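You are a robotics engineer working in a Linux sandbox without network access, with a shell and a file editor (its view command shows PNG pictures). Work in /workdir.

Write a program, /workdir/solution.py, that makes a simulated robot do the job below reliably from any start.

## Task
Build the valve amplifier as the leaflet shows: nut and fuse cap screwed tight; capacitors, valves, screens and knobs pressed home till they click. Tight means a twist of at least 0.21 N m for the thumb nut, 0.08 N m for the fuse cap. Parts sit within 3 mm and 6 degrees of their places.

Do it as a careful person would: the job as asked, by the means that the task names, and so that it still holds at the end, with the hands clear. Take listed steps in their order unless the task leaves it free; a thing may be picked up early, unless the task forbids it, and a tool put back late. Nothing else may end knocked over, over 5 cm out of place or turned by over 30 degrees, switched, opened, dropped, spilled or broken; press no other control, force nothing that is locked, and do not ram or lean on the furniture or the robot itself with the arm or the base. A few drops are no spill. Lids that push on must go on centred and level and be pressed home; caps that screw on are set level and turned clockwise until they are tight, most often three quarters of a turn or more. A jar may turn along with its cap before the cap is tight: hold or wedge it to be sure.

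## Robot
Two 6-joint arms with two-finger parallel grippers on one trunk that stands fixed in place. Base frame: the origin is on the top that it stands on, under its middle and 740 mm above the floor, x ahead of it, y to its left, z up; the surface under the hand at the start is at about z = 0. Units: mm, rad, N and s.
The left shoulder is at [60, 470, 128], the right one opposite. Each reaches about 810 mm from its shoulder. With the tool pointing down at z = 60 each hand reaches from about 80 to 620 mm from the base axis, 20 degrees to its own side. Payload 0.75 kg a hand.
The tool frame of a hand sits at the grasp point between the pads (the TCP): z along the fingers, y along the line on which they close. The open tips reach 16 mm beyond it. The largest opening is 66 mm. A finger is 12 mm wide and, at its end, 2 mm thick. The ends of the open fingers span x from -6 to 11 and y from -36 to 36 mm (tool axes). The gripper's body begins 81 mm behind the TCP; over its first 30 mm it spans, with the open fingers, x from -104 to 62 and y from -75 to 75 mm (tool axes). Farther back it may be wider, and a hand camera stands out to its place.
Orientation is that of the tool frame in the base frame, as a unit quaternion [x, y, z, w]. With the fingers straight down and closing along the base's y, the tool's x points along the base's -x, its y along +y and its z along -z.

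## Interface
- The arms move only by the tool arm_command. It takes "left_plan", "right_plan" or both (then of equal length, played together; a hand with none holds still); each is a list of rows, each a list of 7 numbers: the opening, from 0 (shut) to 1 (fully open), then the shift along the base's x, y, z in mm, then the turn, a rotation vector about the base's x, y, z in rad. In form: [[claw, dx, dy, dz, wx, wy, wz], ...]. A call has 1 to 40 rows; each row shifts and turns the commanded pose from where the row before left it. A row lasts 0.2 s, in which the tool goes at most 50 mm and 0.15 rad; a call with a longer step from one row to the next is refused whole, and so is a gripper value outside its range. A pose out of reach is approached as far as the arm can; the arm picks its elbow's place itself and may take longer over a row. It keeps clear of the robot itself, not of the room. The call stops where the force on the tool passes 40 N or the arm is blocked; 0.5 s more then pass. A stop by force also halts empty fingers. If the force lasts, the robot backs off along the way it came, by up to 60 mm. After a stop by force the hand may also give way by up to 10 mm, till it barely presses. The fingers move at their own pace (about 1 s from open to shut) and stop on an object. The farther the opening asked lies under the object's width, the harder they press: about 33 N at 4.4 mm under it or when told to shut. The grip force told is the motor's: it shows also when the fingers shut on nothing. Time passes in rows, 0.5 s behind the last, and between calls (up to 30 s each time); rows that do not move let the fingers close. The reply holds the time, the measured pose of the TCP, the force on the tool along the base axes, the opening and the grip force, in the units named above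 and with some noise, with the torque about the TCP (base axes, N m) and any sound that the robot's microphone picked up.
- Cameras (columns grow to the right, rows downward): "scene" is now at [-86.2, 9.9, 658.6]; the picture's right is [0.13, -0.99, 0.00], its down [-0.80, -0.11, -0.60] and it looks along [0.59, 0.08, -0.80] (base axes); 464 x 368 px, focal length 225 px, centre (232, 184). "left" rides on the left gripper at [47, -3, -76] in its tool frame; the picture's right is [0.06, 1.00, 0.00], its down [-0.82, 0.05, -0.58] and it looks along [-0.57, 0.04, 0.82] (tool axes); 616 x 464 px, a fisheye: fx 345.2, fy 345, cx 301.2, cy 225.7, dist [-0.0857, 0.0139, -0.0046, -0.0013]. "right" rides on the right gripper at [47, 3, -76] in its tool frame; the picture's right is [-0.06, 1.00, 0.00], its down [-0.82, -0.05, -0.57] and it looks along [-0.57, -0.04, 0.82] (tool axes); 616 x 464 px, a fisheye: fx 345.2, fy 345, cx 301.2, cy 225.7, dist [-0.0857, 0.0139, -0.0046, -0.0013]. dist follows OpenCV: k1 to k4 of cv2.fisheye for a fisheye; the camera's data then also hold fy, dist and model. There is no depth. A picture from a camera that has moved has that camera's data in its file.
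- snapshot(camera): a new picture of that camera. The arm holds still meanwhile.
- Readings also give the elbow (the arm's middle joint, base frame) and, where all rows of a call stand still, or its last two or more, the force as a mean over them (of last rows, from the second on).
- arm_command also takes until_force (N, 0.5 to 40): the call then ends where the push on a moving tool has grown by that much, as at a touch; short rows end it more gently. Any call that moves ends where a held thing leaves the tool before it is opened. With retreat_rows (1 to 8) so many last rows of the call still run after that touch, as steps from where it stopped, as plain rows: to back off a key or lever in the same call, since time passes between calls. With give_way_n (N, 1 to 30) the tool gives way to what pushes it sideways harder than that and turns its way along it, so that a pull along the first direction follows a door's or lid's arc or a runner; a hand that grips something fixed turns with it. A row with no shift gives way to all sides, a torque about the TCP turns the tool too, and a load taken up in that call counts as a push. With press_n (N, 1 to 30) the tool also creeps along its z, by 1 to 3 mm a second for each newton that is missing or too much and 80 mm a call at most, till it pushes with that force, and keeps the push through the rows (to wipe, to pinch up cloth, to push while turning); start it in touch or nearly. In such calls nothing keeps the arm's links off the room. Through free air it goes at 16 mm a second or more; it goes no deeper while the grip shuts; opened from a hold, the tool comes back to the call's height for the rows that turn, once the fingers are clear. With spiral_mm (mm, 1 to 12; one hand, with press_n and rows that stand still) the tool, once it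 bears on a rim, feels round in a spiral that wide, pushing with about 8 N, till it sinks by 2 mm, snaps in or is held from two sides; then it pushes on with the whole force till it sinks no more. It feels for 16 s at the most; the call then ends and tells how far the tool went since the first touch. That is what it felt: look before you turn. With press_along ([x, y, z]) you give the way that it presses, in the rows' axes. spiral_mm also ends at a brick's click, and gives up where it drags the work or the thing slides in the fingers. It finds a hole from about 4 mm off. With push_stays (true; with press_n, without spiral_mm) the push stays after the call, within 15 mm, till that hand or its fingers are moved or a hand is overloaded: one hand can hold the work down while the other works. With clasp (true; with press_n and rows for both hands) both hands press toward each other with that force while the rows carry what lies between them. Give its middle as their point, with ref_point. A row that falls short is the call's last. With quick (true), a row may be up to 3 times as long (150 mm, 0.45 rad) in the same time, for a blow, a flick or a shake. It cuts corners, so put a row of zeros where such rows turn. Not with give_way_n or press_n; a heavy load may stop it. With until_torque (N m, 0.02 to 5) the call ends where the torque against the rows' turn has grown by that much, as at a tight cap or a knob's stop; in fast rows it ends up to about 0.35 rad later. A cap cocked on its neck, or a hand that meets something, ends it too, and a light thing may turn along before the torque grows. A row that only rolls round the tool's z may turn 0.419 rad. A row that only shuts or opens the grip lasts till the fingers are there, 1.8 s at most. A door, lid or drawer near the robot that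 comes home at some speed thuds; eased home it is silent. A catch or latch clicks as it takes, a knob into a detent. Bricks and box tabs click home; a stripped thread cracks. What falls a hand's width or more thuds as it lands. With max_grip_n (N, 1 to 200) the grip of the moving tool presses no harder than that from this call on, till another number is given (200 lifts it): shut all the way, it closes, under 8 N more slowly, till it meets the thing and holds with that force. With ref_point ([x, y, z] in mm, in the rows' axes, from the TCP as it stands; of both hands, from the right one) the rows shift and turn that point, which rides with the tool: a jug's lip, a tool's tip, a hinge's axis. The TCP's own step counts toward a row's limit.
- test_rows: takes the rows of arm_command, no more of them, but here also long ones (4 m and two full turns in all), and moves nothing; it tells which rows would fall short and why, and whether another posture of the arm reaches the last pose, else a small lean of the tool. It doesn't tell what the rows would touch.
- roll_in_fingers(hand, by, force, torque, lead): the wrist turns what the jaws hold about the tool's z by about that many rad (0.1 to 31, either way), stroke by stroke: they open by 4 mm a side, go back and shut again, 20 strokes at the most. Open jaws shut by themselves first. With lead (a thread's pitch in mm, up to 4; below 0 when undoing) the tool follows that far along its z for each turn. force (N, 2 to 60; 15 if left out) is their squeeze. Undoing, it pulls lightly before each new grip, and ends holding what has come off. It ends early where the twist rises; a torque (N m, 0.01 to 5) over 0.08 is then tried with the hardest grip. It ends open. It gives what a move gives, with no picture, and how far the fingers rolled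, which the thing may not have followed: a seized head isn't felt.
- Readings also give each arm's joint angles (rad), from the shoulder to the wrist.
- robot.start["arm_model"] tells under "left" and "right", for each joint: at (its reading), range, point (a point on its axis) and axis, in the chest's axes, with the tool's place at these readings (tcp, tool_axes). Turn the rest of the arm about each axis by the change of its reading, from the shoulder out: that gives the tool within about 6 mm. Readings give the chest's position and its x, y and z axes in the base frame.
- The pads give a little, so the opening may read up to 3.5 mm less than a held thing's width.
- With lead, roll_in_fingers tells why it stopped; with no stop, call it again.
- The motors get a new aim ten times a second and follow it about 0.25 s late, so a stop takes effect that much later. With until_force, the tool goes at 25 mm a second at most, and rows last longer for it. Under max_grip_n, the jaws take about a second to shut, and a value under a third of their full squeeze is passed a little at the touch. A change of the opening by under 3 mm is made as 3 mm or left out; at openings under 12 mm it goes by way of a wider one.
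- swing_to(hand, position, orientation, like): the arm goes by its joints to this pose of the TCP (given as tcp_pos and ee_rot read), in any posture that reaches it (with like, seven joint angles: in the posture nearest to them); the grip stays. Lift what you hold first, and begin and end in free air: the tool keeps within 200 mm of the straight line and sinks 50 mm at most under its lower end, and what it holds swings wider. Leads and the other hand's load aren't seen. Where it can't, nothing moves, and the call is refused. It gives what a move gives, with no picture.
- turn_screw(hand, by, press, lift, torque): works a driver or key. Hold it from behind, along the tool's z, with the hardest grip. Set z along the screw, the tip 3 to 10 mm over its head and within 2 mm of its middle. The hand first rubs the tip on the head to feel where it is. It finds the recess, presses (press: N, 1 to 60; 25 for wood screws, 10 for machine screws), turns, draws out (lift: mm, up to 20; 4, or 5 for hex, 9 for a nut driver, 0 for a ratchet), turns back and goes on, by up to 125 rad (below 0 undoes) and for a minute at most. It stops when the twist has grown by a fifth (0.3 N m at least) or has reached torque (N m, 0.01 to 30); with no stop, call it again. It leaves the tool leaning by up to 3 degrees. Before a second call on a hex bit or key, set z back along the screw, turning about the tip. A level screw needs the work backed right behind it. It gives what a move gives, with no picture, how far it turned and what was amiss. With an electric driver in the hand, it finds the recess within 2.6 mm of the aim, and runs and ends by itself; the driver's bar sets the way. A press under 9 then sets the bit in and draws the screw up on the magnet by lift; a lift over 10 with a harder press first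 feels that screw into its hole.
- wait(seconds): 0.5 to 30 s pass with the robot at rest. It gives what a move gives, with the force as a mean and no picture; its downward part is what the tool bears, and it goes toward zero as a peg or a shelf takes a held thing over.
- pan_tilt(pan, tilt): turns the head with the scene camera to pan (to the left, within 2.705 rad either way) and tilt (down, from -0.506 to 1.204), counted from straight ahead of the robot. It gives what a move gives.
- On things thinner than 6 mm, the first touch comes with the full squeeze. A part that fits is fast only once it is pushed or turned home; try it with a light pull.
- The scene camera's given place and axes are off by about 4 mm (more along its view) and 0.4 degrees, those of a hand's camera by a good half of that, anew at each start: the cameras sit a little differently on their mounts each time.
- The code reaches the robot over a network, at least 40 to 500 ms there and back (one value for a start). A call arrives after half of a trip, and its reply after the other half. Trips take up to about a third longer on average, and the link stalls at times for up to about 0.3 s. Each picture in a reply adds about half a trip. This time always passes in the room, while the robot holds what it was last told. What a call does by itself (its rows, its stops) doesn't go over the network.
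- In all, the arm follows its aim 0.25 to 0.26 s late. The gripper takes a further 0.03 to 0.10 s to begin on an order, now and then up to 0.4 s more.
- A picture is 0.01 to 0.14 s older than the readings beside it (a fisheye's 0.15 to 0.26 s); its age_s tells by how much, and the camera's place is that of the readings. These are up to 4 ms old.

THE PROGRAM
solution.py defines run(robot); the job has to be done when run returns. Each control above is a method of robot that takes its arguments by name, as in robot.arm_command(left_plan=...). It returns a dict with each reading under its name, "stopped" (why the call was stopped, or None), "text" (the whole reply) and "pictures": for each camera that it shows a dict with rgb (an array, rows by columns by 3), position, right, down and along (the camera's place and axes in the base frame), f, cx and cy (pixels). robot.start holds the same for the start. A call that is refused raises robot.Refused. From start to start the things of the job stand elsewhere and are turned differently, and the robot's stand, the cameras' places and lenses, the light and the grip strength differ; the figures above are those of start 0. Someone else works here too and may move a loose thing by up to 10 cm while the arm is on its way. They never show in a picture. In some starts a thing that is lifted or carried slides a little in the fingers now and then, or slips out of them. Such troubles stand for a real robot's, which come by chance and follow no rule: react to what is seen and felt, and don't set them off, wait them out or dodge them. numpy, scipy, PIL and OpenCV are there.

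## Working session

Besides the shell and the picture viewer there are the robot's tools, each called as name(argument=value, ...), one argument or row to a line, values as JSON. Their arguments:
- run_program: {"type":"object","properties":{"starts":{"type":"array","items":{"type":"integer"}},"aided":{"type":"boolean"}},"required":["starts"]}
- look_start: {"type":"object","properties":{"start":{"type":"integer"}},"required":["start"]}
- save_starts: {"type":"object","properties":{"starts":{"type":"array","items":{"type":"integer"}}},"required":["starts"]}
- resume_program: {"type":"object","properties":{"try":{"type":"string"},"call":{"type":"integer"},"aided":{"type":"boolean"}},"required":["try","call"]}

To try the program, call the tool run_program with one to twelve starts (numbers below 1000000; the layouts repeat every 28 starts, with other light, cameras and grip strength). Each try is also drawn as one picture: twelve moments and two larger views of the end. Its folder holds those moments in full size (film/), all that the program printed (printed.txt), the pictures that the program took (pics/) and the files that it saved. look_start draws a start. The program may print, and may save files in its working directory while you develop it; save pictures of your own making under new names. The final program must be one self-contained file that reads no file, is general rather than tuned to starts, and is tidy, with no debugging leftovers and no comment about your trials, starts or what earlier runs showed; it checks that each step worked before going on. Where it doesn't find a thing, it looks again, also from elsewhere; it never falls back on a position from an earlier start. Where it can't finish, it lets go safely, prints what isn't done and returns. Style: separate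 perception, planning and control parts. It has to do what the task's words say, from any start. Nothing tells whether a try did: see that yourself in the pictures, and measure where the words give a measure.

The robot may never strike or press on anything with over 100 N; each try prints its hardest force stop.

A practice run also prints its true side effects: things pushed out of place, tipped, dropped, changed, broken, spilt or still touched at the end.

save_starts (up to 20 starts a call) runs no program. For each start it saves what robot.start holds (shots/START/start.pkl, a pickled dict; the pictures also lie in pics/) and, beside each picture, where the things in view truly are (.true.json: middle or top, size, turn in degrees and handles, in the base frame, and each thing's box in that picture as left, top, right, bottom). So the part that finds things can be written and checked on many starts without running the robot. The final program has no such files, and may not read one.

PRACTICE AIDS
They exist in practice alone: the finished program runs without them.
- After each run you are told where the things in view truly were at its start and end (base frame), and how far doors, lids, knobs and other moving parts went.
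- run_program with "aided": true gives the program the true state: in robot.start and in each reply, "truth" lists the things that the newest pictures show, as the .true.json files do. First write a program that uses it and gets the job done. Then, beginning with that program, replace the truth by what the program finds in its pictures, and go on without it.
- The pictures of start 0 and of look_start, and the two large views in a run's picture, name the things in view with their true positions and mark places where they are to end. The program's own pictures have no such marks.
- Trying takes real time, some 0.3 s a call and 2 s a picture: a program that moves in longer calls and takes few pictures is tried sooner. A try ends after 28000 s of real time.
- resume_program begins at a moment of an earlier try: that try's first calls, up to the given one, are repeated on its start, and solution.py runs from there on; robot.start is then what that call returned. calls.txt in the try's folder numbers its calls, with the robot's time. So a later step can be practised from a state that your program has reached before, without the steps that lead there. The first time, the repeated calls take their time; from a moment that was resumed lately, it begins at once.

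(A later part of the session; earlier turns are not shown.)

```bash
cd /workdir/dev; cat src/00_head.py src/05_kit.py src/06_parts.py src/10_geometry.py
```

```text
"""Builds the valve amplifier as its leaflet shows."""
import math
from dataclasses import dataclass, field
from functools import cached_property

import cv2
import numpy as np
from scipy.spatial.transform import Rotation


# =====================================================================================================
# The kit and the hands (mm). The chassis frame has x from V1 to V6, y towards the back, z up from the table.
# =====================================================================================================

DECK = 40.0
DECK_HALF = (160.0, 100.0)
RIM = 9.0
BOLT, BOLT_TOP, PAD_RADIUS = (-108.0, 60.0), 92.0, 30.5
FUSE_HOLDER, HOLDER_TOP = (117.5, 62.0), 58.0
VALVE_RINGS = {"V1": (-134.0, -6.0, 12.0, 14.9), "V2": (-80.0, -6.0, 9.4, 12.0), "V3": (-28.0, -6.0, 9.4, 12.0),
               "V4": (24.0, -6.0, 9.4, 12.0), "V5": (79.0, -6.0, 13.9, 16.9), "V6": (135.0, -6.0, 13.9, 16.9)}
CLIP_RINGS = {"C1": (-20.0, 62.0, 16.5), "C2": (45.0, 62.0, 16.5)}
DIALS, DIAL_RADIUS, SHAFT_TOP = {"GAIN": (-70.0, -66.0), "TONE": (0.0, -66.0), "LEVEL": (70.0, -66.0)}, 17.0, 52.0
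LEAFLET_SIZE, LEAFLET_LEAN = (420.0, 300.0), math.radians(30)

SIDES = ("left", "right")
MAX_GAP = 66.0
CAMERA_MOUNTS = {"left": ((-28.10, -26.45, 83.60), (47.0, -2.8, -75.75)),
                 "right": ((-26.88, -28.53, 90.17), (47.0, 2.8, -75.75))}

PLAIN, WARM, WOOD, BLUE, GREEN, RED, ORANGE, YELLOW, BRASS, BAND, GREY, DARK, SHADE, LIT, SMOKY, MIRROR, METAL, GLASS = range(18)
STANDING, LYING, UPSIDE_DOWN = "standing", "lying", "upside down"


@dataclass(frozen=True)
class Kind:
    """A kind of part: a body of revolution that is built of cylinders (from, to, radius, look), foot first."""

    name: str
    height: float
    radius: float
    key: int
    usually: str
    pieces: tuple


def valve(name, height, radius, colour, base, plate):
    return Kind(name, height, radius, colour, LYING,
                ((0, 16, base, colour), (2, 5, base + 0.05, BAND if colour == SMOKY else PLAIN), (16, height - 9, plate, SMOKY),
                 (height - 9, height - 3, plate, PLAIN), (18, height - 2, radius, GLASS)))


def knob(name, colour):
    return Kind(name, 19.5, 11.6, colour, STANDING, ((0, 14.5, 11.6, SHADE), (14.5, 19.5, 11.5, colour), (19, 19.6, 2.5, LIT)))


TRANSFORMER = Kind("ring transformer", 30, 29, ORANGE, STANDING,
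                   ((0, 30, 28.4, ORANGE), (10, 20, 29, PLAIN), (-0.1, 30.1, 3.1, SHADE)))
DISC = Kind("clamp disc", 11, 24, GREY, STANDING, ((0, 3, 24, METAL), (3, 11, 10.8, METAL), (-0.1, 11.1, 3.1, SHADE)))
NUT = Kind("thumb nut", 14, 14, YELLOW, STANDING, ((0, 14, 13.8, BRASS), (-0.1, 14.1, 2.8, SHADE)))
FUSE = Kind("fuse", 32, 3.2, GREY, STANDING, ((0, 32, 3.15, METAL), (6, 26, 3.2, GREY)))
FUSE_CAP = Kind("fuse cap", 27, 11, SMOKY, STANDING, ((0, 27, 11, DARK), (26, 27.1, 7.3, GREY)))
CAPACITOR = Kind("capacitor", 46, 15, BLUE, LYING, ((0, 45.6, 15, BLUE), (45, 46, 12, METAL)))
SCREEN = Kind("valve screen", 52, 14.5, GREY, LYING, ((0, 52, 14.5, METAL), (-0.1, 1, 12.5, DARK), (51, 52.1, 4.5, DARK)))
GREEN_VALVE = valve("green valve", 46, 10, GREEN, 9.0, 6.0)
RED_VALVE = valve("red valve", 62, 13, RED, 11.4, 7.5)
BLACK_VALVE = valve("black valve", 80, 15.5, SMOKY, 13.4, 9.5)
RED_KNOB, BLUE_KNOB, YELLOW_KNOB = knob("red knob", RED), knob("blue knob", BLUE), knob("yellow knob", YELLOW)
FUSE_STAND = Kind("fuse stand", 36, 15, GREY, STANDING,
                  ((0, 14.9, 15, PLAIN), (14, 15, 14, MIRROR), (15, 35.5, 3.2, PLAIN), (35.5, 36, 3.15, GREY)))
STAND_TOP, FUSE_IN_STAND = 15.0, 4.0
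TUBES = (CAPACITOR, SCREEN)
KIT = {TRANSFORMER: 1, DISC: 1, NUT: 1, FUSE_STAND: 1, FUSE_CAP: 1, CAPACITOR: 2, GREEN_VALVE: 3, SCREEN: 3,
       RED_VALVE: 1, BLACK_VALVE: 2, RED_KNOB: 1, BLUE_KNOB: 1, YELLOW_KNOB: 1}


@dataclass(eq=False)
class Part:
    """A part's pose, with how well it fits the pictures, how much of it they show and how sure its way round is."""

    kind: Kind
    foot: np.ndarray
    axis: np.ndarray
    fit: float = 0.0
    view: float = 0.0
    way_round: float = 0.0

    @property
    def middle(self):
        return self.foot + self.axis * self.kind.height / 2

    @property
    def state(self):
        return STANDING if self.axis[2] > 0.7 else UPSIDE_DOWN if self.axis[2] < -0.7 else LYING

    @property
    def heading(self):
        return math.atan2(self.axis[1], self.axis[0])

    @property
    def level(self):
        """The height of what it rests on."""
        return self.middle[2] - (self.kind.radius if self.state == LYING else self.kind.height / 2)

    @property
    def core(self):
        """Points along its axis that lie a radius or more from its ends."""
        return self.middle + np.linspace(-1, 1, 5)[:, None] * self.axis * max(self.kind.height / 2 - self.kind.radius, 0)

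    def reversed(self):
        return Part(self.kind, self.foot + self.axis * self.kind.height, -self.axis, self.fit, self.view, -self.way_round)

    def cylinders(self):
        """Rows of middle, axis, radius and half height."""
        kind = self.kind
        pieces = kind.pieces if kind in (DISC, FUSE_STAND) else [(0, kind.height, kind.radius, PLAIN)]
        return [(*(self.foot + self.axis * (low + high) / 2), *self.axis, radius, (high - low) / 2) for low, high, radius, _ in pieces]


SLIDE, PRESS, SCREW = "slide", "press", "screw"


@dataclass(frozen=True)
class Seat:
    """A step of the leaflet: a part's place on the chassis, and the heights of its foot at the entry and at home."""

    name: str
    kind: Kind
    at: tuple
    entry: float
    home: float
    way: str
    torque: float = 0.0

    def frame(self, chassis, height):
        return shifted(chassis, chassis[:3, :3] @ [*self.at[:2], height])


STEPS = (
    Seat("transformer", TRANSFORMER, BOLT, BOLT_TOP, DECK, SLIDE),
    Seat("clamp disc", DISC, BOLT, BOLT_TOP, DECK + 30, SLIDE),
    Seat("thumb nut", NUT, BOLT, BOLT_TOP, DECK + 41, SCREW, 0.21),
    Seat("fuse", FUSE, FUSE_HOLDER, HOLDER_TOP, DECK + 2, SLIDE),
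    Seat("fuse cap", FUSE_CAP, FUSE_HOLDER, DECK + 34, DECK + 10, SCREW, 0.08),
    *(Seat(name, CAPACITOR, CLIP_RINGS[name], DECK + RIM, DECK, PRESS) for name in ("C1", "C2")),
    *(Seat(name, GREEN_VALVE, VALVE_RINGS[name], DECK + RIM, DECK, PRESS) for name in ("V2", "V3", "V4")),
    *(Seat("screen " + name, SCREEN, VALVE_RINGS[name], DECK + 46, DECK, PRESS) for name in ("V2", "V3", "V4")),
    Seat("V1", RED_VALVE, VALVE_RINGS["V1"], DECK + RIM, DECK, PRESS),
    *(Seat(name, BLACK_VALVE, VALVE_RINGS[name], DECK + RIM, DECK, PRESS) for name in ("V5", "V6")),
    *(Seat(name, kind, DIALS[name], SHAFT_TOP, DECK + 1, PRESS)
      for name, kind in (("GAIN", RED_KNOB), ("TONE", BLUE_KNOB), ("LEVEL", YELLOW_KNOB))))


# =====================================================================================================
# Geometry
# =====================================================================================================

UP = np.array([0.0, 0.0, 1.0])


def unit(v):
    return v / np.maximum(np.linalg.norm(v, axis=-1, keepdims=True), 1e-12)


def heading(angle):
    return np.array([math.cos(angle), math.sin(angle), 0.0])


def rotation(vector):
    return cv2.Rodrigues(np.asarray(vector, float))[0]


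def rotation_vector(matrix):
    return Rotation.from_matrix(matrix).as_rotvec()


def turn_between(a, b):
    """The rotation vector that takes the unit vector a to the unit vector b."""
    axis = np.cross(a, b)
    return unit(axis) * math.atan2(np.linalg.norm(axis), a @ b)


def pose(rot=None, place=(0, 0, 0)):
    result = np.eye(4)
    if rot is not None:
        result[:3, :3] = rot
    result[:3, 3] = place
    return result


def inverse(frame):
    return pose(frame[:3, :3].T, -frame[:3, :3].T @ frame[:3, 3])


def carry(frame, points):
    return np.asarray(points, float) @ frame[:3, :3].T + frame[:3, 3]


def nudged(frame, step):
    """The frame shifted by step[:3] and turned about its own origin by step[3:], both in the outer axes."""
    return pose(rotation(step[3:]) @ frame[:3, :3], frame[:3, 3] + step[:3])


def shifted(frames, shift):
    result = frames.copy()
    result[..., :3, 3] += shift
    return result


def step_between(start, end):
    return np.r_[end[:3, 3] - start[:3, 3], rotation_vector(end[:3, :3] @ start[:3, :3].T)]


def square_to(axis):
    """Two unit vectors at right angles to the axis and to each other."""
    first = unit(np.cross(axis, [1.0, 0, 0] if abs(axis[2]) > 0.7 else UP))
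    return first, np.cross(axis, first)


def hand_turn(azimuth, lean=0.0):
    """Tool axes with the fingers down, the camera's side towards the azimuth, the tips leant that way."""
    side = heading(azimuth)
    x = side * math.cos(lean) + UP * math.sin(lean)
    z = side * math.sin(lean) - UP * math.cos(lean)
    return np.column_stack([x, np.cross(z, x), z])


class Kinematics:
    """An arm of ideal build: its six joint angles and its tool pose."""

    UPPER_ARM = (59.55, 300.0)
    FOREARM = 300.0
    HAND = 199.7
    LOW = np.array([-3.05, -1.81, 0.035, -3.05, -1.83, -3.05])
    HIGH = np.array([3.05, 1.22, 3.10, 3.05, 2.199, 3.05])
    FLANGE = np.array([[0, 0, 1.0], [0, 1, 0], [-1, 0, 0]])

    def __init__(self, side):
        self.sign = 1 if side == "left" else -1
        self.shoulder = np.array([60.0, 470.0 * self.sign, 128.0])

    def chain(self, q):
        """The tool pose, with a point on each joint's axis and the axes."""
        s = self.sign
        axes = np.array([[0, 0, -s], [0, 1, 0], [0, 1, 0], [-s, 0, 0], [0, 1, 0], [-s, 0, 0]], float)
        links = ([0, 0, 0], [self.UPPER_ARM[0], 0, self.UPPER_ARM[1]], [self.FOREARM, 0, 0],
                 [0, 0, 0], [0, 0, 0], [self.HAND, 0, 0])
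        rot, place, points = np.eye(3), self.shoulder, np.zeros((6, 3))
        for i, angle in enumerate(q - np.array([0, 0, math.pi / 2, 0, 0, 0])):
            turn = rotation(axes[i] * angle)
            points[i], axes[i] = place, rot @ axes[i]
            rot = rot @ turn
            place = place + rot @ links[i]
        return pose(rot @ self.FLANGE, place), points, axes

    def forward(self, q):
        return self.chain(q)[0]

    def wrist(self, tools):
        return tools[..., :3, 3] - self.HAND * tools[..., :3, 2] - self.shoulder

    def solve(self, tools):
        """The joint angles for tool poses, elbow up and wrist unflipped; NaN where they are too far."""
        x, y, z = np.moveaxis(self.wrist(tools), -1, 0)
        upper, span = math.hypot(*self.UPPER_ARM), np.sqrt(x * x + y * y + z * z)
        span = np.where((100 < span) & (span < upper + self.FOREARM), span, np.nan)
        bend, azimuth = math.atan2(*self.UPPER_ARM), np.arctan2(y, x)
        q2 = np.arctan2(np.hypot(x, y), z) - np.arccos((upper ** 2 + span ** 2 - self.FOREARM ** 2) / (2 * upper * span)) - bend
        q3 = math.pi - np.arccos((upper ** 2 + self.FOREARM ** 2 - span ** 2) / (2 * upper * self.FOREARM)) + bend
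        c, s, level, rise = np.cos(azimuth), np.sin(azimuth), np.sin(q2 + q3), np.cos(q2 + q3)
        forearm = np.array([[c * level, s * level, rise], [-s, c, 0 * c], [-c * rise, -s * rise, level]])
        m = np.moveaxis(forearm, (0, 1), (-2, -1)) @ tools[..., :3, :3] @ self.FLANGE.T
        roll, spin = np.arctan2(m[..., 1, 0], -m[..., 2, 0]), np.arctan2(m[..., 0, 1], m[..., 0, 2])
        pitch = np.arccos(np.clip(m[..., 0, 0], -1, 1))
        return np.stack([-self.sign * azimuth, q2, q3, -self.sign * roll, pitch, -self.sign * spin], -1)

    def ease(self, tools):
        """How many rad the poses leave to spare from every limit and from a straight wrist or elbow; below 0: too few."""
        q, wrist = self.solve(tools), self.wrist(tools)
        spare = np.minimum(q - self.LOW - [0.17, 0.17, 0.46, 0.17, 2.18, 0.17], self.HIGH - q - [0.17, 0.1, 0.1, 0.17, 0.12, 0.17])
        return np.nan_to_num(np.minimum(spare.min(-1), np.hypot(wrist[..., 0], wrist[..., 1]) / 110 - 1), nan=-1.0)

    def weight_torques(self, tool, points, axes):
        """What the links' weight asks of each joint, in N m."""
        masses = ((0.3 * points[1] + 0.7 * points[2], 0.79, 2), (0.6 * points[2] + 0.4 * points[4], 0.74, 3),
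                  (0.55 * points[4] + 0.45 * tool[:3, 3], 0.75, 6))
        torques = np.zeros(6)
        for place, mass, joints in masses:
            arm = (place - points[:joints]) * 9.81e-3 * mass
            torques[:joints] += axes[:joints, 1] * arm[:, 0] - axes[:joints, 0] * arm[:, 1]
        return torques
```

```bash
cd /workdir/dev; cat src/20_pictures.py src/22_chassis.py
```

```text
# =====================================================================================================
# Perception: pictures
# =====================================================================================================

FINGER_EDGES = np.array([[[9.0, 3.4, 13.5], [16.0, 17.6, -21.0]],       # front; y counts from the gripping face
                         [[7.0, -0.1, 15.7], [0.5, -0.1, 15.8]],        # tip
                         [[-2.5, 0.2, 12.3], [-22.0, 5.35, -45.0]]])    # back
FINGER_OUTLINE = np.array([[8.6, -0.1, 15.7], [-1.3, -0.1, 15.8], [-12.8, 2.9, -18.0], [-24.3, 5.9, -51.7],
                           [-30.0, 3.0, -80.0], [10.0, 45.0, -80.0], [30.0, 36.0, -51.0], [29.5, 20.0, -49.5],
                           [16.0, 17.6, -21.0], [8.6, 2.5, 15.7]])


class Picture:
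    """A camera's picture, with the camera's pose in the base frame as well as it is known."""

    def __init__(self, data, place):
        self.rgb = np.ascontiguousarray(data["rgb"], np.uint8)
        self.place = place
        self.taken = self.looks = None
        self.focal = np.array([data["f"], data.get("fy", data["f"])], float)
        self.centre = np.array([data["cx"], data["cy"]], float)
        self.lens = np.array(data["dist"], float) if data.get("model") == "fisheye" else None
        self.smooth = cv2.GaussianBlur(self.rgb.astype(np.float32), (0, 0), 0.8) + 8
        self.blocked = np.zeros(self.rgb.shape[:2], np.uint8)
        if self.lens is not None:
            self.blocked[:] = 1
            cv2.circle(self.blocked, tuple(self.centre.astype(int)), int(0.885 * self.focal[0]), 0, -1)

    @property
    def eye(self):
        return self.place[:3, 3]

    @cached_property
    def margin(self):
        """The blocked pixels, with those near them and near the border."""
        return cv2.dilate(self.blocked, np.ones((41, 41)), borderType=cv2.BORDER_CONSTANT, borderValue=1)

    def bent(self, angle):
        a, k = angle * angle, self.lens
        return angle * (1 + a * (k[0] + a * (k[1] + a * (k[2] + a * k[3]))))

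    def pixels(self, local):
        """Where points given in the camera's axes show."""
        if self.lens is None:
            return local[..., :2] / np.maximum(local[..., 2:], 1e-3) * self.focal + self.centre
        off = np.hypot(local[..., 0], local[..., 1]) + 1e-9
        angle = np.arctan2(off, local[..., 2])
        radius = self.bent(np.minimum(angle, 1.2)) + np.maximum(angle - 1.2, 0)
        return local[..., :2] * (radius / off)[..., None] * self.focal + self.centre

    def project(self, points, place=None):
        place = self.place if place is None else place
        return self.pixels((points - place[:3, 3]) @ place[:3, :3])

    def rays(self, pixels):
        flat = (np.asarray(pixels, float) - self.centre) / self.focal
        if self.lens is None:
            return unit(np.concatenate([flat, np.ones_like(flat[..., :1])], -1)) @ self.place[:3, :3].T
        radius = np.linalg.norm(flat, axis=-1, keepdims=True) + 1e-12
        angles = np.linspace(0, 1.25, 500)
        angle = np.interp(radius, self.bent(angles), angles)
        return np.concatenate([flat * np.sin(angle) / radius, np.cos(angle)], -1) @ self.place[:3, :3].T

    def on_level(self, pixels, height):
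        """The points at that height which the pixels show."""
        rays = self.rays(pixels)
        return self.eye + rays * (height - self.eye[2]) / np.minimum(rays[..., 2:], -0.02)

    def sees(self, points, blocked=None):
        return sample(self.blocked if blocked is None else blocked, self.project(points), 1) == 0

    def block_fingers(self, tool, gap):
        for side in (-1, 1):
            ring = (FINGER_OUTLINE + [0, gap / 2, 0]) * [1, side, 1]
            dense = np.concatenate([np.linspace(a, b, 6) for a, b in zip(ring, np.roll(ring, -1, 0))])
            outline = np.round(self.project(carry(tool, dense))).astype(np.int32)
            cv2.fillPoly(self.blocked, [outline], 1)
            cv2.polylines(self.blocked, [outline], True, 1, 5)

    def behind(self, cylinders):
        """The blocked pixels, with those that these cylinders cover."""
        blocked = self.blocked.copy()
        angles = np.arange(12)[:, None] * math.pi / 6
        for *middle, ax, ay, az, radius, half in cylinders:
            axis = np.array([ax, ay, az])
            first, second = square_to(axis)
            ring = middle + (radius + 1.5) * (np.cos(angles) * first + np.sin(angles) * second)
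            corners = self.project(np.r_[ring + axis * half, ring - axis * half])
            cv2.fillConvexPoly(blocked, cv2.convexHull(np.round(corners).astype(np.int32)), 1)
        return blocked


def sample(image, pixels, outside=0):
    """The image's values at pixel positions of any shape."""
    flat = np.asarray(pixels, np.float32).reshape(-1, 2)
    count = len(flat)
    rows = np.zeros((count // 1024 + 1, 1024, 2), np.float32)
    rows.reshape(-1, 2)[:count] = flat
    kind = cv2.INTER_NEAREST if image.dtype == np.uint8 else cv2.INTER_LINEAR
    values = cv2.remap(image, rows, None, kind, borderValue=(outside,) * 4)
    return values.reshape((-1,) + image.shape[2:])[:count].reshape(pixels.shape[:-1] + image.shape[2:])


class Scan:
    """Short lines across the edges that a model predicts, on which the real edges are looked for."""

    STEP = 0.25

    def __init__(self, pixels, along, towards, reach, blocked):
        across = unit(np.stack([-along[:, 1], along[:, 0]], 1))
        self.across = across * np.where((across * towards).sum(1) < 0, -1, 1)[:, None]
        self.pixels = pixels
        self.offsets = np.arange(-reach, reach + 0.01, self.STEP)
        self.free = sample(blocked, self.line(0), 1) == 0

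    def line(self, shift):
        return self.pixels[:, None] + (self.offsets + shift)[None, :, None] * self.across[:, None]

    def rise(self, image, width=0.75):
        return sample(image, self.line(width)) - sample(image, self.line(-width))

    def ridge(self, image):
        return sample(image, self.line(0)) - (sample(image, self.line(-2)) + sample(image, self.line(2))) / 2

    def peaks(self, response, least):
        """The best place on each line, and whether it is a clear peak in free view."""
        best = np.where(self.free, response, -np.inf).argmax(1)
        rows, inner = np.arange(len(best)), np.clip(best, 1, len(self.offsets) - 2)
        good = (best == inner) & (response[rows, best] > least) & self.free[rows, inner - 1] & self.free[rows, inner + 1]
        return self.pixels + self.offsets[best][:, None] * self.across, good


def robust_fit(misses, start, spread, tolerance, rounds=4):
    """Minimises misses(x), in pixels and with outliers, near x = 0; returns x and the data's information."""
    x = np.array(start, float)
    for _ in range(rounds):
        miss = misses(x)
        slopes = np.array([(misses(x + d) - miss) / d.sum() for d in np.diag(np.minimum(spread, 1) * 1e-3)])
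        weighted = slopes / (1 + (miss / tolerance) ** 2) / tolerance ** 2
        information = weighted @ slopes.T
        x -= np.linalg.solve(information + np.diag(spread ** -2.0), weighted @ miss + x / spread ** 2)
    return x, information


def camera_seat(pictures, mount):
    """Where a hand's camera truly sits, from the outline of the open fingers in several of its pictures."""
    stack = np.array([p.smooth.max(-1) / np.median(p.smooth.max(-1)) for p in pictures])
    image, picture = stack.mean(0).astype(np.float32), pictures[0]
    points, along, outward = [], [], []
    for side in (-1, 1):
        for (a, b), out in zip(FINGER_EDGES, ([1, 0, 0], [0, -1, 0], [0, -1, 0])):
            count = 8 if np.linalg.norm(b - a) < 10 else 16
            points += list((np.linspace(a, b, count) + [0, MAX_GAP / 2, 0]) * [1, side, 1])
            along += [unit(b - a) * [1, side, 1]] * count
            outward += [np.array(out) * [1, side, 1]] * count
    points, along, outward = np.array(points), np.array(along), np.array(outward)
    shift, spread = np.zeros(6), np.array([2.0] * 3 + [0.002] * 3)
    for reach in (26, 14, 7, 4, 2):
        place = nudged(mount, shift)
        pixels = picture.project(points, place)
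        scan = Scan(pixels, picture.project(points + 0.1 * along, place) - pixels,
                    picture.project(points + 0.1 * outward, place) - pixels, reach, np.zeros_like(picture.blocked))
        found, good = scan.peaks(scan.rise(image), 0.03)
        shift, _ = robust_fit(lambda x: ((picture.project(points, nudged(mount, x)) - found) * scan.across).sum(1)[good],
                              shift, spread, max(0.5, reach / 4))
    return nudged(mount, shift) if good.mean() > 0.5 else None


def climb(score, guesses, spread, rounds=4, count=480):
    """Random search: keeps the best guesses and scatters new ones ever closer around them."""
    random = np.random.default_rng(0)
    for _ in range(rounds):
        best = guesses[np.argsort(-score(guesses))[:3 + count // 50]]
        guesses = np.r_[best, np.resize(best, (count, len(spread))) + random.normal(size=(count, len(spread))) * spread]
        spread = spread * 0.45
    scores = score(guesses)
    return guesses[scores.argmax()], scores.max()


# =====================================================================================================
# Perception: the chassis, which is also the target that the arms are calibrated on
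# =====================================================================================================

class ChassisMarks:
    """The chassis's outline, pad, rings and dial dots as short edge pieces, in the chassis frame."""

    BORDER, RING_EDGE, THIN_RING, DOT = range(4)

    def __init__(self):
        rows = []
        hx, hy = DECK_HALF[0] - 0.6, DECK_HALF[1] - 0.6
        for s in (-1, 1):
            rows += [([x, s * hy, DECK], [0, s, 0], self.BORDER, "edge") for x in np.arange(-156, 157, 6.0)]
            rows += [([s * hx, y, DECK], [s, 0, 0], self.BORDER, "edge") for y in np.arange(-96, 97, 6.0)]
        for n in (heading(a) for a in np.arange(24) * math.pi / 12):
            rows.append((np.r_[BOLT, DECK] + PAD_RADIUS * n, -n, self.BORDER, "BOLT"))
            for name, (x, y, inner, outer) in VALVE_RINGS.items():
                rows.append((np.array([x, y, DECK + RIM]) + inner * n, n, self.RING_EDGE, name))
                rows.append((np.array([x, y, DECK + RIM]) + outer * n, -n, self.RING_EDGE, name))
            for name, (x, y, radius) in CLIP_RINGS.items():
                rows.append((np.array([x, y, DECK + RIM]) + radius * n, n, self.THIN_RING, name))
        for x, y in DIALS.values():
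            for angle in np.radians(np.linspace(-45, 225, 11)):
                place = np.array([x, y, DECK]) + DIAL_RADIUS * heading(angle)
                rows += [(place, n, self.DOT, "dial") for n in ([1, 0, 0], [0, 1, 0])]
        self.points, self.normals = (np.array([row[i] for row in rows], float) for i in (0, 1))
        self.kinds, self.owners = (np.array([row[i] for row in rows]) for i in (2, 3))


MARKS = ChassisMarks()


def blueness(picture):
    return np.log(picture.smooth[..., 2] / picture.smooth[..., 0])


def chassis_likeness(picture, blur):
    """A function that scores many camera poses (chassis frame) by how well the chassis would fit the picture."""
    free = 1 - picture.blocked.astype(np.float32)
    blue = cv2.GaussianBlur(np.clip(blueness(picture) * 5, -1, 1) * free, (0, 0), blur)
    light = np.log(picture.smooth.mean(-1))
    size = 2 * int(5 * blur) + 3
    spots = np.clip(light - cv2.medianBlur(np.uint8(light * 40), size) / 40, 0, 0.6).astype(np.float32)
    spots *= free * (cv2.blur(blue, (size, size)) > 0.2)
    spots = cv2.GaussianBlur(spots, (0, 0), blur) - cv2.GaussianBlur(spots, (0, 0), 4 * blur)
    edge, rings = np.flatnonzero(MARKS.owners == "edge")[::3], np.flatnonzero(np.isin(MARKS.kinds, (1, 2)))[::5]
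    points = np.r_[MARKS.points[edge] - 5 * MARKS.normals[edge], MARKS.points[edge] + 5 * MARKS.normals[edge],
                   MARKS.points[rings]]

    def score(rots, eyes):
        pixels = picture.pixels((points[None] - eyes[:, None]) @ rots)
        sides = sample(blue, pixels[:, :2 * len(edge)])
        return (sides[:, :len(edge)].sum(1) - sides[:, len(edge):].sum(1)
                + 10 * sample(spots, pixels[:, 2 * len(edge):]).sum(1))
    return score


def find_chassis(picture):
    """The chassis frame from a picture of the whole table, or None."""
    likeness = chassis_likeness(picture, 1.0)

    def score(guesses):
        back = Rotation.from_rotvec(-guesses[:, 2:] * UP).as_matrix()
        eyes = picture.eye - np.c_[guesses[:, :2], np.zeros(len(guesses))]
        return likeness(back @ picture.place[:3, :3], np.einsum("nij,nj->ni", back, eyes))

    grid = np.stack(np.meshgrid(np.arange(60, 620, 4.0), np.arange(-450, 550, 4.0), [DECK], indexing="ij"), -1)[:, :, 0]
    blue = (sample(blueness(picture), picture.project(grid), -1) > 0.12).astype(np.float32)
    middle = grid[np.unravel_index(cv2.GaussianBlur(blue, (0, 0), 20).argmax(), blue.shape)][:2]
    random = np.random.default_rng(0)
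    guesses = np.c_[middle + random.normal(size=(6000, 2)) * 22, random.uniform(0, math.pi, 6000)]
    first, _ = climb(score, guesses, np.array([8, 8, 0.06]))
    results = [climb(score, (first + [0, 0, half])[None], np.array([3, 3, 0.02])) for half in (0, math.pi)]
    (x, y, yaw), value = max(results, key=lambda result: result[1])
    return pose(rotation(UP * yaw), [x, y, 0]) if value > 45 else None


def search_chassis(picture, camera):
    """The camera's pose in the chassis frame from a guess that may be many degrees off."""
    likeness = chassis_likeness(picture, 3.0)

    def score(guesses):
        return likeness(Rotation.from_rotvec(guesses[:, :3]).as_matrix() @ camera[:3, :3],
                        camera[:3, 3] + guesses[:, 3:] * camera[:3, 2])

    spread = np.array([0.08, 0.08, 0.08, 8.0])
    best, _ = climb(score, np.random.default_rng(0).normal(size=(3000, 4)) * spread, 0.4 * spread)
    return nudged(camera, np.r_[best[3] * camera[:3, 2], best[:3]])


def track_chassis(picture, camera, blocked, hidden, reaches, spread):
    """Refines the camera's pose in the chassis frame on the chassis's edges.

    Returns the pose, its information matrix and the share of the marks in view that fit it.
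    """
    keep = ~np.isin(MARKS.owners, list(hidden))
    points, normals, kinds = MARKS.points[keep], MARKS.normals[keep], MARKS.kinds[keep]
    blue, light = blueness(picture), picture.smooth.mean(-1)
    step, information, fitting, expected = np.zeros(6), np.zeros((6, 6)), 0, 0
    for reach in reaches:
        place = nudged(camera, step)
        pixels = picture.project(points, place)
        towards = picture.project(points + 0.1 * normals, place) - pixels
        scan = Scan(pixels, picture.project(points + 0.1 * np.cross(normals, UP), place) - pixels, towards, reach, blocked)
        facing = (unit(place[:3, 3] - points) * normals).sum(1)
        usable = scan.free.all(1) & (np.linalg.norm(towards, axis=1) > 0.05) & ((kinds != MARKS.RING_EDGE) | (facing > -0.03))
        if usable.sum() < 25:
            return camera, information, 0.0
        level = np.median(sample(light, pixels[usable]))
        response = np.select([kinds[:, None] == MARKS.BORDER, kinds[:, None] == MARKS.RING_EDGE],
                             [-3 * scan.rise(blue, 0.5), scan.rise(light, 0.5) / level], scan.ridge(light) / level)
        found, good = scan.peaks(response, 0.1)
        good &= usable

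        def misses(x):
            return ((picture.project(points[good], nudged(camera, x)) - found[good]) * scan.across[good]).sum(1)

        if good.sum() < 20:
            return camera, information, 0.0
        step, information = robust_fit(misses, step, spread, max(0.5, reach / 4), 3)
        fitting, expected = (np.abs(misses(step)) < 0.8).sum(), usable.sum()
    return nudged(camera, step), information, fitting / expected


class Calibration:
    """The arms' joint errors and the chassis's place, fitted to every sighting of the chassis so far."""

    PER_ARM = 22
    SPREAD = np.array([0.06] * 6 + [0.006] * 4 + [0.008] * 6 + [1.0] * 3 + [0.003] * 3)
    USUAL = np.array([1.0, 0.3, 1.3, 0.0, 1.5, 0.0])
    UNMODELLED = np.array([0.5] * 3 + [0.0022] * 3)

    def __init__(self):
        self.arms = {side: Kinematics(side) for side in SIDES}
        self.mounts = {side: pose(rotation(np.radians(turn)), place) for side, (turn, place) in CAMERA_MOUNTS.items()}
        self.errors = {side: np.zeros(self.PER_ARM) for side in SIDES}
        self.chassis_guesses, self.chassis_places, self.sightings = [], [], []
        self.covariance = None

    @property
    def chassis(self):
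        return self.chassis_frame(self.chassis_places[-1])

    @staticmethod
    def chassis_frame(place):
        return pose(rotation(UP * place[2]), [place[0], place[1], 0])

    def new_chassis_place(self, frame):
        place = np.array([frame[0, 3], frame[1, 3], math.atan2(frame[1, 0], frame[0, 0])])
        self.chassis_guesses.append(place)
        self.chassis_places.append(place.copy())

    def error_terms(self, side, q):
        """How each fitted number turns the joints at this posture: zero offsets, sag, scale."""
        torques = self.arms[side].weight_torques(*self.arms[side].chain(q))
        return np.c_[np.eye(6), np.diag(torques)[:, 1:5], np.diag(q - self.USUAL)]

    def true_joints(self, side, read):
        return read + self.error_terms(side, read) @ self.errors[side][:16]

    def read_joints(self, side, true):
        read = true
        for _ in range(2):
            read = read + true - self.true_joints(side, read)
        return read

    def mount(self, side):
        return nudged(self.mounts[side], self.errors[side][16:] * [0, 0, 0, 1, 1, 1])

    def tool(self, side, read):
        return self.arms[side].forward(self.true_joints(side, read))

    def add(self, side, read, camera, information):
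        """Takes in one sighting: the camera's pose in the chassis frame at these joint readings."""
        noise = np.linalg.inv(0.25 * information + 1e-6 * np.eye(6)) + np.diag(self.UNMODELLED ** 2)
        self.sightings.append((side, read, self.error_terms(side, read), camera, np.linalg.inv(noise),
                               len(self.chassis_places) - 1))
        for _ in range(3 if len(self.sightings) < 12 else 1):
            self.refit()

    def camera_slopes(self, side, read, terms):
        """The camera's fitted pose, and how it shifts and turns with each of that arm's numbers."""
        tool, points, axes = self.arms[side].chain(read + terms @ self.errors[side][:16])
        camera = tool @ nudged(self.mounts[side], self.errors[side][16:])
        joints = np.r_[np.cross(axes, camera[:3, 3] - points).T, axes.T] @ terms
        return camera, np.c_[joints, np.kron(np.eye(2), tool[:3, :3])]

    def worth(self, side, read):
        """How much a sighting at this posture would tell."""
        slopes = self.camera_slopes(side, read, self.error_terms(side, read))[1] / self.UNMODELLED[:, None]
        own = slice(self.PER_ARM * SIDES.index(side), self.PER_ARM * (SIDES.index(side) + 1))
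        return np.linalg.slogdet(np.eye(6) + slopes @ self.covariance[own, own] @ slopes.T / 2)[1]

    def refit(self):
        n = self.PER_ARM
        spread = np.r_[self.SPREAD, self.SPREAD, np.tile([8.0, 8.0, 0.03], len(self.chassis_places))]
        normal = np.diag(spread ** -2.0)
        pull = -normal @ np.r_[self.errors["left"], self.errors["right"],
                               (np.array(self.chassis_places) - self.chassis_guesses).ravel()]
        for side, read, terms, seen, weight, epoch in self.sightings:
            slopes, first, column = np.zeros((6, len(spread))), n * SIDES.index(side), 2 * n + 3 * epoch
            camera, slopes[:, first:first + n] = self.camera_slopes(side, read, terms)
            chassis = self.chassis_frame(self.chassis_places[epoch])
            slopes[0, column] = slopes[1, column + 1] = -1
            slopes[:, column + 2] = -np.r_[np.cross(UP, camera[:3, 3] - chassis[:3, 3]), UP]
            slopes = np.kron(np.eye(2), chassis[:3, :3].T) @ slopes
            miss = step_between(inverse(chassis) @ camera, seen)
            trust = 1.0 if len(self.sightings) < 8 else 1 / (1 + miss @ weight @ miss / 40)
            normal += trust * slopes.T @ weight @ slopes
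            pull += trust * slopes.T @ weight @ miss
        self.covariance = np.linalg.inv(normal)
        change = self.covariance @ pull
        for i, side in enumerate(SIDES):
            self.errors[side] += change[n * i:n * i + n]
        for i, place in enumerate(self.chassis_places):
            place += change[2 * n + 3 * i:2 * n + 3 * i + 3]
```

```bash
cd /workdir/dev; cat src/24_table.py src/26_parts.py
```

```text
# =====================================================================================================
# Perception: the leaflet and the bare table
# =====================================================================================================

def find_leaflet(picture, chassis):
    """The frame of the leaflet's lower edge (x towards its back), which stands behind the chassis."""
    width, height = LEAFLET_SIZE
    across, up = np.linspace(-width / 2, width / 2, 30), np.linspace(0, height, 20)
    border = np.array([(y, h, 0, s) for y in across for h, s in ((0, -1), (height, 1))]
                      + [(s * width / 2, h, s, 0) for h in up for s in (-1, 1)])
    flat = np.r_[border[:, :2] - 5 * border[:, 2:], border[:, :2] + 7 * border[:, 2:]]
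    points = np.c_[flat[:, 1] * math.sin(LEAFLET_LEAN), flat[:, 0], flat[:, 1] * math.cos(LEAFLET_LEAN)]
    white = np.log(cv2.dilate(picture.smooth.min(-1), np.ones((2, 2))))

    def score(guesses):
        turned = points @ Rotation.from_rotvec(-guesses[:, 2:] * UP).as_matrix()
        sides = sample(white, picture.project(turned + np.c_[guesses[:, :2], np.zeros(len(guesses))][:, None]))
        return np.clip(sides[:, :len(border)] - sides[:, len(border):], -0.3, 0.3).sum(1)

    middle = np.array([530.0, chassis[1, 3], 0.0])
    guesses = middle + np.random.default_rng(0).uniform(-1, 1, (8000, 3)) * [130, 220, 0.2]
    (x, y, yaw), _ = climb(score, guesses, np.array([8, 12, 0.03]))
    return pose(rotation(UP * yaw), [x, y, 0])


# =====================================================================================================
# Perception: the parts
# =====================================================================================================

def tones(picture):
    """Each pixel's warmth, greenness and lightness, counted from those of the wood around it."""
    r, g, b = np.moveaxis(np.log(picture.smooth), -1, 0)
    values = np.dstack([r - b, g - (r + b) / 2, g])
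    small = values[::8, ::8]
    wood = (np.abs(small[..., 0] - 0.7) < 0.35) & (np.abs(small[..., 1] - 0.06) < 0.15) & (small[..., 2] > 3.7)
    wood &= picture.blocked[::8, ::8] == 0
    usual = np.median(small[wood], 0) if wood.sum() > 25 else np.array([0.65, 0.05, 4.8])
    wood &= np.abs(small[..., 0] - usual[0] + 0.3 * np.maximum(small[..., 2] - usual[2], 0)) < 0.17
    sums = cv2.GaussianBlur(np.dstack([(small - usual) * wood[..., None], wood]).astype(np.float32), (0, 0), 4)
    local = (usual + sums[..., :3] / (sums[..., 3:] + 0.03)).astype(np.float32)
    return values - cv2.resize(local, values.shape[1::-1])


def looks_of(picture):
    """For each look, an image that runs from -1 (unlike it) to 1 (like it); 0 where the view is blocked."""
    if picture.looks is None:
        warm, green, light = np.moveaxis(tones(picture), -1, 0)
        tests = {WARM: ((warm + 0.28) * 5,),
                 WOOD: ((0.17 - np.abs(warm)) * 10, (0.08 - np.abs(green)) * 20, (light + 0.8) * 4),
                 BLUE: ((-0.255 - green - 0.15 * warm + 0.5 * np.clip(-0.9 - warm, 0, 0.3)) * 9, (-0.4 - warm) * 4),
                 GREEN: ((green - 0.15) * 7, (-0.05 - warm) * 4),
                 RED: ((-0.17 - green) * 7, (warm + 0.3) * 4),
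                 ORANGE: ((warm - 0.25 + 0.6 * np.clip(light, 0, 1)) * 3.5, (0.17 - green) * 12, (green + 0.15) * 10),
                 YELLOW: ((green + 0.08 * np.clip(warm, 0, 1) - 0.13 + 0.1 * np.clip(light, 0, 1)) * 9,
                          (warm + 0.8 * np.clip(light, 0, 1) + 0.05) * 4),
                 GREY: ((-0.23 - warm) * 5, (light + 1.5 * np.minimum(warm + 0.55, 0) + 0.33) * 4, (0.08 - green) * 12,
                        (green + 0.17) * 15),
                 BRASS: ((light - 0.25) * 4, (-0.1 - warm) * 5, (green + 0.08) * 15, np.full_like(warm, 0.6)),
                 BAND: (np.maximum((green - 0.035) * 14, -0.2), np.maximum((warm + 0.35) * 4, -0.2)),
                 LIT: ((light + 0.6) * 2.5,),
                 SHADE: ((-0.35 - light) * 2.5,),
                 SMOKY: ((-0.2 - warm) * 6, (warm + 0.74) * 8, (0.1 - green) * 12, (green + 0.19) * 15, 1.1 - 2.5 * np.clip(light, 0, 0.6)),
                 DARK: ((-0.66 - light - 0.8 * warm) * 3, (warm - light + 0.27) * 4, (0.1 - green) * 10, (green + 0.17) * 15)}
        picture.looks = np.zeros((GLASS + 1,) + warm.shape, np.float32)
        for look, margins in tests.items():
            picture.looks[look] = np.clip(np.min(margins, 0), -1, 1)
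        for look, either in ((SMOKY, [SMOKY, DARK]), (BRASS, [BRASS, YELLOW])):
            picture.looks[look] = picture.looks[either].max(0)
        picture.looks[MIRROR] = -np.maximum(np.maximum(picture.looks[BLUE], 0.5 * picture.looks[DARK]), 0)
        picture.looks[:, picture.blocked > 0] = 0
    return picture.looks


def cast(kind, feet, axes, eye, rays, grown=0.0):
    """For each pose (foot, axis) of a part and each ray, the look that the ray meets; -1 where it passes by."""
    offsets, axes, rays = (np.asarray(v, np.float32) for v in (eye - feet, axes, rays))
    start, climb_rate = (offsets * axes).sum(1)[:, None], axes @ rays.T
    climb_rate[np.abs(climb_rate) < 1e-5] = 1e-5
    a = np.maximum(1 - climb_rate ** 2, 1e-6)
    b = offsets @ rays.T - climb_rate * start
    spare = b * b - a * ((offsets ** 2).sum(1)[:, None] - start ** 2)
    nearest, met = np.full(a.shape, np.inf, np.float32), np.full(a.shape, -1, np.int8)
    for low, high, radius, look in kind.pieces:
        root = np.sqrt(np.maximum(spare + a * (radius + grown) ** 2, 0))
        ends = (low - grown - start) / climb_rate, (high + grown - start) / climb_rate
        wall, face = (-b - root) / a, np.minimum(*ends)
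        enter = np.maximum(wall, face)
        hit = (enter < np.minimum((root - b) / a, np.maximum(*ends))) & (enter < nearest)
        if look == GLASS:
            met[hit & (met < 0)] = GLASS
            continue
        if look == METAL:
            outward = offsets[:, 2:] + enter * rays[:, 2] - (start + enter * climb_rate) * axes[:, 2:]
            upward = rays[:, 2] + 2 * np.where(wall > face, root * outward / radius ** 2, -climb_rate * axes[:, 2:])
            look = np.where(upward > 0.05, GREY, MIRROR)
        nearest, met = np.where(hit, enter, nearest), np.where(hit, look, met).astype(np.int8)
    return met


class Patch:
    """The rays of a picture through a ball, with the looks that they show."""

    def __init__(self, picture, middle, radius, count):
        self.eye = picture.eye
        across, up = square_to(unit(middle - self.eye))
        index = np.arange(count) + 0.5
        distance = np.linalg.norm(middle - self.eye)
        reach = radius * distance / math.sqrt(max(distance ** 2 - radius ** 2, 0.3 * distance ** 2)) * np.sqrt(index / count)
        points = middle + (reach * np.cos(2.39996 * index))[:, None] * across + (reach * np.sin(2.39996 * index))[:, None] * up
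        self.rays = unit(points - self.eye)
        pixels = picture.project(points)
        self.free = sample(picture.blocked, pixels, 1) == 0
        self.looks = np.array([sample(image, pixels) for image in looks_of(picture)] + [np.zeros(count)])

    def scores(self, kind, feet, axes):
        met = cast(kind, feet, axes, self.eye, self.rays)
        return (self.looks[met, np.arange(len(self.rays))] * np.where(met == BAND, 3, 1)).sum(1)

    def judge(self, kind, foot, axis):
        """How well a part at this pose fits (1 at best), and how much of it is in view."""
        met, grown = (cast(kind, foot[None], axis[None], self.eye, self.rays, size)[0] for size in (0, 1.5))
        around = (cast(kind, foot[None], axis[None], self.eye, self.rays, 6)[0] >= 0) & (grown < 0) & self.free
        values = self.looks[met, np.arange(len(met))]
        groups = [values[(met == look) & self.free] for look in range(BLUE, MIRROR)]
        weights = np.sqrt([len(group) for group in groups])
        if not weights.any() or not around.any():
            return 0.0, 0.0
        inside = sum(weight * group.mean() for weight, group in zip(weights, groups) if weight) / weights.sum()
        spill = (self.looks[kind.key, around] > 0).mean()
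        return float(inside + values[met >= MIRROR].sum() / (met >= 0).sum() - 1.5 * spill), float(self.free[met >= 0].mean())


def resting(kind, state, guesses, level=0.0):
    """Feet and axes for rows of (x, y, heading) of a part's middle."""
    if state == LYING:
        axes = np.c_[np.cos(guesses[:, 2]), np.sin(guesses[:, 2]), np.zeros(len(guesses))]
    else:
        axes = np.tile(UP if state == STANDING else -UP, (len(guesses), 1))
    height = level + (kind.radius if state == LYING else kind.height / 2)
    return np.c_[guesses[:, :2], np.full(len(guesses), height)] - axes * kind.height / 2, axes


def fit_resting(picture, kind, state, middle, heading_guess, doubt, level=0.0, rays=500):
    """Fits a part that rests on a level, near a guess of its middle and of its heading (None: any)."""
    size = math.hypot(kind.radius, kind.height / 2)
    turn = 0.0 if state != LYING else doubt / 40
    guesses = np.random.default_rng(0).normal(size=(400 if heading_guess is None else 80, 3)) * [doubt, doubt, turn] / 2
    guesses[:, :2] += middle[:2]
    guesses[:, 2] += np.linspace(0, 2 * math.pi, len(guesses)) if heading_guess is None else heading_guess
    middle = np.r_[middle[:2], level + (kind.radius if state == LYING else kind.height / 2)]
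    for count, spread in ((400, doubt / 3), (rays, doubt / 16 + 0.4)):
        patch = Patch(picture, middle, size + 3 * spread + 6, count)
        best, value = climb(lambda g: patch.scores(kind, *resting(kind, state, g, level)), guesses,
                            np.array([spread, spread, spread / 25]), 3, 60)
        guesses, middle[:2] = best[None], best[:2]
    feet, axes = resting(kind, state, np.array([best, best + [0, 0, math.pi]]), level)
    lead = np.subtract(*patch.scores(kind, feet, axes))
    index = int(lead < 0)
    part = Part(kind, feet[index], axes[index], *patch.judge(kind, feet[index], axes[index]), abs(lead) / max(value, 1))
    if kind is FUSE_STAND:
        part.fit = min(part.fit, rim_contrast(picture, part))
    return part


def rim_contrast(picture, stand):
    """How clearly the wooden stand's top is lighter than what lies around it."""
    ring = np.array([heading(angle) for angle in np.arange(24) * math.pi / 12])
    inner, outer = (stand.foot + UP * STAND_TOP + (stand.kind.radius + step) * ring for step in (-2, 2))
    contrast = np.log(sample(picture.smooth, picture.project(inner), 1) / sample(picture.smooth, picture.project(outer), 1))
    free = picture.sees(inner) & picture.sees(outer)
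    return float(np.clip(10 * contrast[free, 0], -1, 1).mean()) if free.sum() > 8 else 0.0


def way_round_by_ends(picture, tube):
    """Evidence that a lying capacitor or screen points as its axis says: its metal top mirrors the wood."""
    for sign in (1, -1):
        end = tube.middle + sign * tube.axis * tube.kind.height / 2
        facing = sign * tube.axis @ unit(picture.eye - end)
        points = end + np.array([y * np.cross(UP, tube.axis) + z * UP for y in (-9, -7, 7, 9) for z in (-3, 0, 3)])
        if facing > 0.25:
            seen = sample(looks_of(picture)[WARM], picture.project(points)).mean()
            return sign * seen * min(4 * (facing - 0.25), 1) * min(250 / np.linalg.norm(picture.eye - end), 1)
    return 0.0


def seeds(picture, look, room):
    """Pixels in the middle of patches of a look that lie on the wood, with each patch's half width in mm."""
    looks = looks_of(picture)
    image = cv2.GaussianBlur(np.maximum(looks[look], 0), (0, 0), 1.5)
    depth = cv2.distanceTransform((image > 0.2).astype(np.uint8), cv2.DIST_L2, 3) + image
    rows, columns = np.nonzero((depth >= cv2.dilate(depth, np.ones((21, 21)))) & (image > 0.3))
    order = np.argsort(-depth[rows, columns])
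    pixels = np.c_[columns, rows][order].astype(float)
    spots = picture.on_level(pixels, 15.0)
    distance = np.linalg.norm(spots - picture.eye, axis=1)
    ring = spots[:, None] + 50 * np.array([heading(a) for a in np.arange(16) * math.pi / 8])
    wood = sample(looks[WOOD], picture.project(ring)) * (room.from_furniture(ring) > 10)
    good = (wood.sum(1) > 0.5) & (distance < 450) & room.in_work_area(spots) & ~room.hidden(picture.eye, spots)
    return zip(pixels[good], (depth[rows, columns][order] * distance / picture.focal[0])[good])


def find_loose(picture, room, kinds, any_state=False):
    """Every part of these kinds that the picture seems to show on the table."""
    finds = []
    for look in sorted({kind.key for kind in kinds}, key=lambda look: (look == GREY, look)):
        for pixel, half_width in seeds(picture, look, room):
            ray = picture.rays(pixel)[None]
            if any(f.fit > 0.4 and cast(f.kind, f.foot[None], f.axis[None], picture.eye, ray, 2)[0, 0] >= 0 for f in finds):
                continue
            for kind in (kind for kind in kinds if kind.key == look):
                size = max(radius for *_, radius, shown in kind.pieces if shown in (look, METAL, DARK, BRASS))
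                if not 0.3 * size < half_width < 1.35 * size + 2:
                    continue
                for state in (STANDING, LYING, UPSIDE_DOWN) if any_state else (kind.usually,):
                    start = picture.on_level(pixel, kind.radius if state == LYING else 0.8 * kind.height)
                    find = fit_resting(picture, kind, state, start, None if state == LYING else 0.0,
                                       8 + kind.height / 3 if state == LYING else 4 + size / 2)
                    if find.fit > 0.15 and find.view > 0.6 and room.from_furniture(find.core).min() > kind.radius - 3:
                        finds.append(find)
    return finds


def overlap(a, b):
    """How deep two parts would lie in each other."""
    apart = np.linalg.norm((a.core[:, None] - b.core)[..., :2], axis=-1).min()
    return a.kind.radius + b.kind.radius - apart


def confirm(find, pictures, room):
    """Fits a find in all pictures that show its place, and averages these fits."""
    showing = [p for p in pictures if np.linalg.norm(find.middle - p.eye) < 480 and p.sees(find.middle[None])[0]
               and not room.hidden(p.eye, find.middle[None])[0]]
    fits = [fit_resting(p, find.kind, find.state, find.middle, find.heading, 6, find.level) for p in showing]
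    weights = np.array([(f.view * 250 / max(np.linalg.norm(f.middle - p.eye), 200)) ** 3 for f, p in zip(fits, showing)])
    support = np.array([f.fit for f in fits]) * weights
    if not (support > 0).any():
        return Part(find.kind, find.foot, find.axis)
    trust = np.maximum(support, 0) ** 2
    signs = np.sign([f.axis @ find.axis for f in fits])
    axis, middle = unit((trust * signs) @ [f.axis for f in fits]), trust @ [f.middle for f in fits] / trust.sum()
    scatter = np.array([np.linalg.norm(f.middle - middle) + 20 * np.linalg.norm(np.cross(f.axis, axis)) for f in fits])
    fit = np.minimum(support, support / (1 + (scatter / 8) ** 4)).sum() / (weights.sum() + 0.3)
    part = Part(find.kind, middle - axis * find.kind.height / 2, axis, fit, 1.0)
    if part.state == LYING and part.kind in TUBES:
        part.way_round = sum(way_round_by_ends(p, part) for p, f in zip(showing, fits) if f.fit > 0.2)
    elif part.state == LYING:
        part.way_round = 5 * (signs * [f.way_round for f in fits]) @ np.maximum(support, 0)
    return part if part.way_round >= 0 else part.reversed()


def take_stock(pictures, room, wanted, known=(), any_state=False):
    """The best finds in the pictures for the wanted numbers of each kind, apart from the known parts."""
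    candidates = []
    for find in sorted((f for p in pictures for f in find_loose(p, room, wanted, any_state)), key=lambda f: -f.fit):
        if not any(c.kind is find.kind and c.state == find.state and np.linalg.norm(c.middle - find.middle) < 10 for c in candidates):
            candidates.append(find)
    chosen = []
    for find in sorted((confirm(c, pictures, room) for c in candidates), key=lambda f: -f.fit):
        lacking = sum(c.kind is find.kind for c in chosen) < wanted[find.kind]
        if lacking and find.fit > 0.15 and all(overlap(find, other) < 8 for other in (*chosen, *known)):
            chosen.append(find)
    return chosen


def bare_cells(picture, cells):
    """Which cells of the table the picture shows as bare wood."""
    rays = cells - picture.eye
    distance = np.linalg.norm(rays, axis=-1)
    wood = sample(cv2.blur(looks_of(picture)[WOOD], (3, 3)), picture.project(cells))
    return (wood > 0.1) & (distance < 650) & (rays[..., 2] < -0.35 * distance)
```

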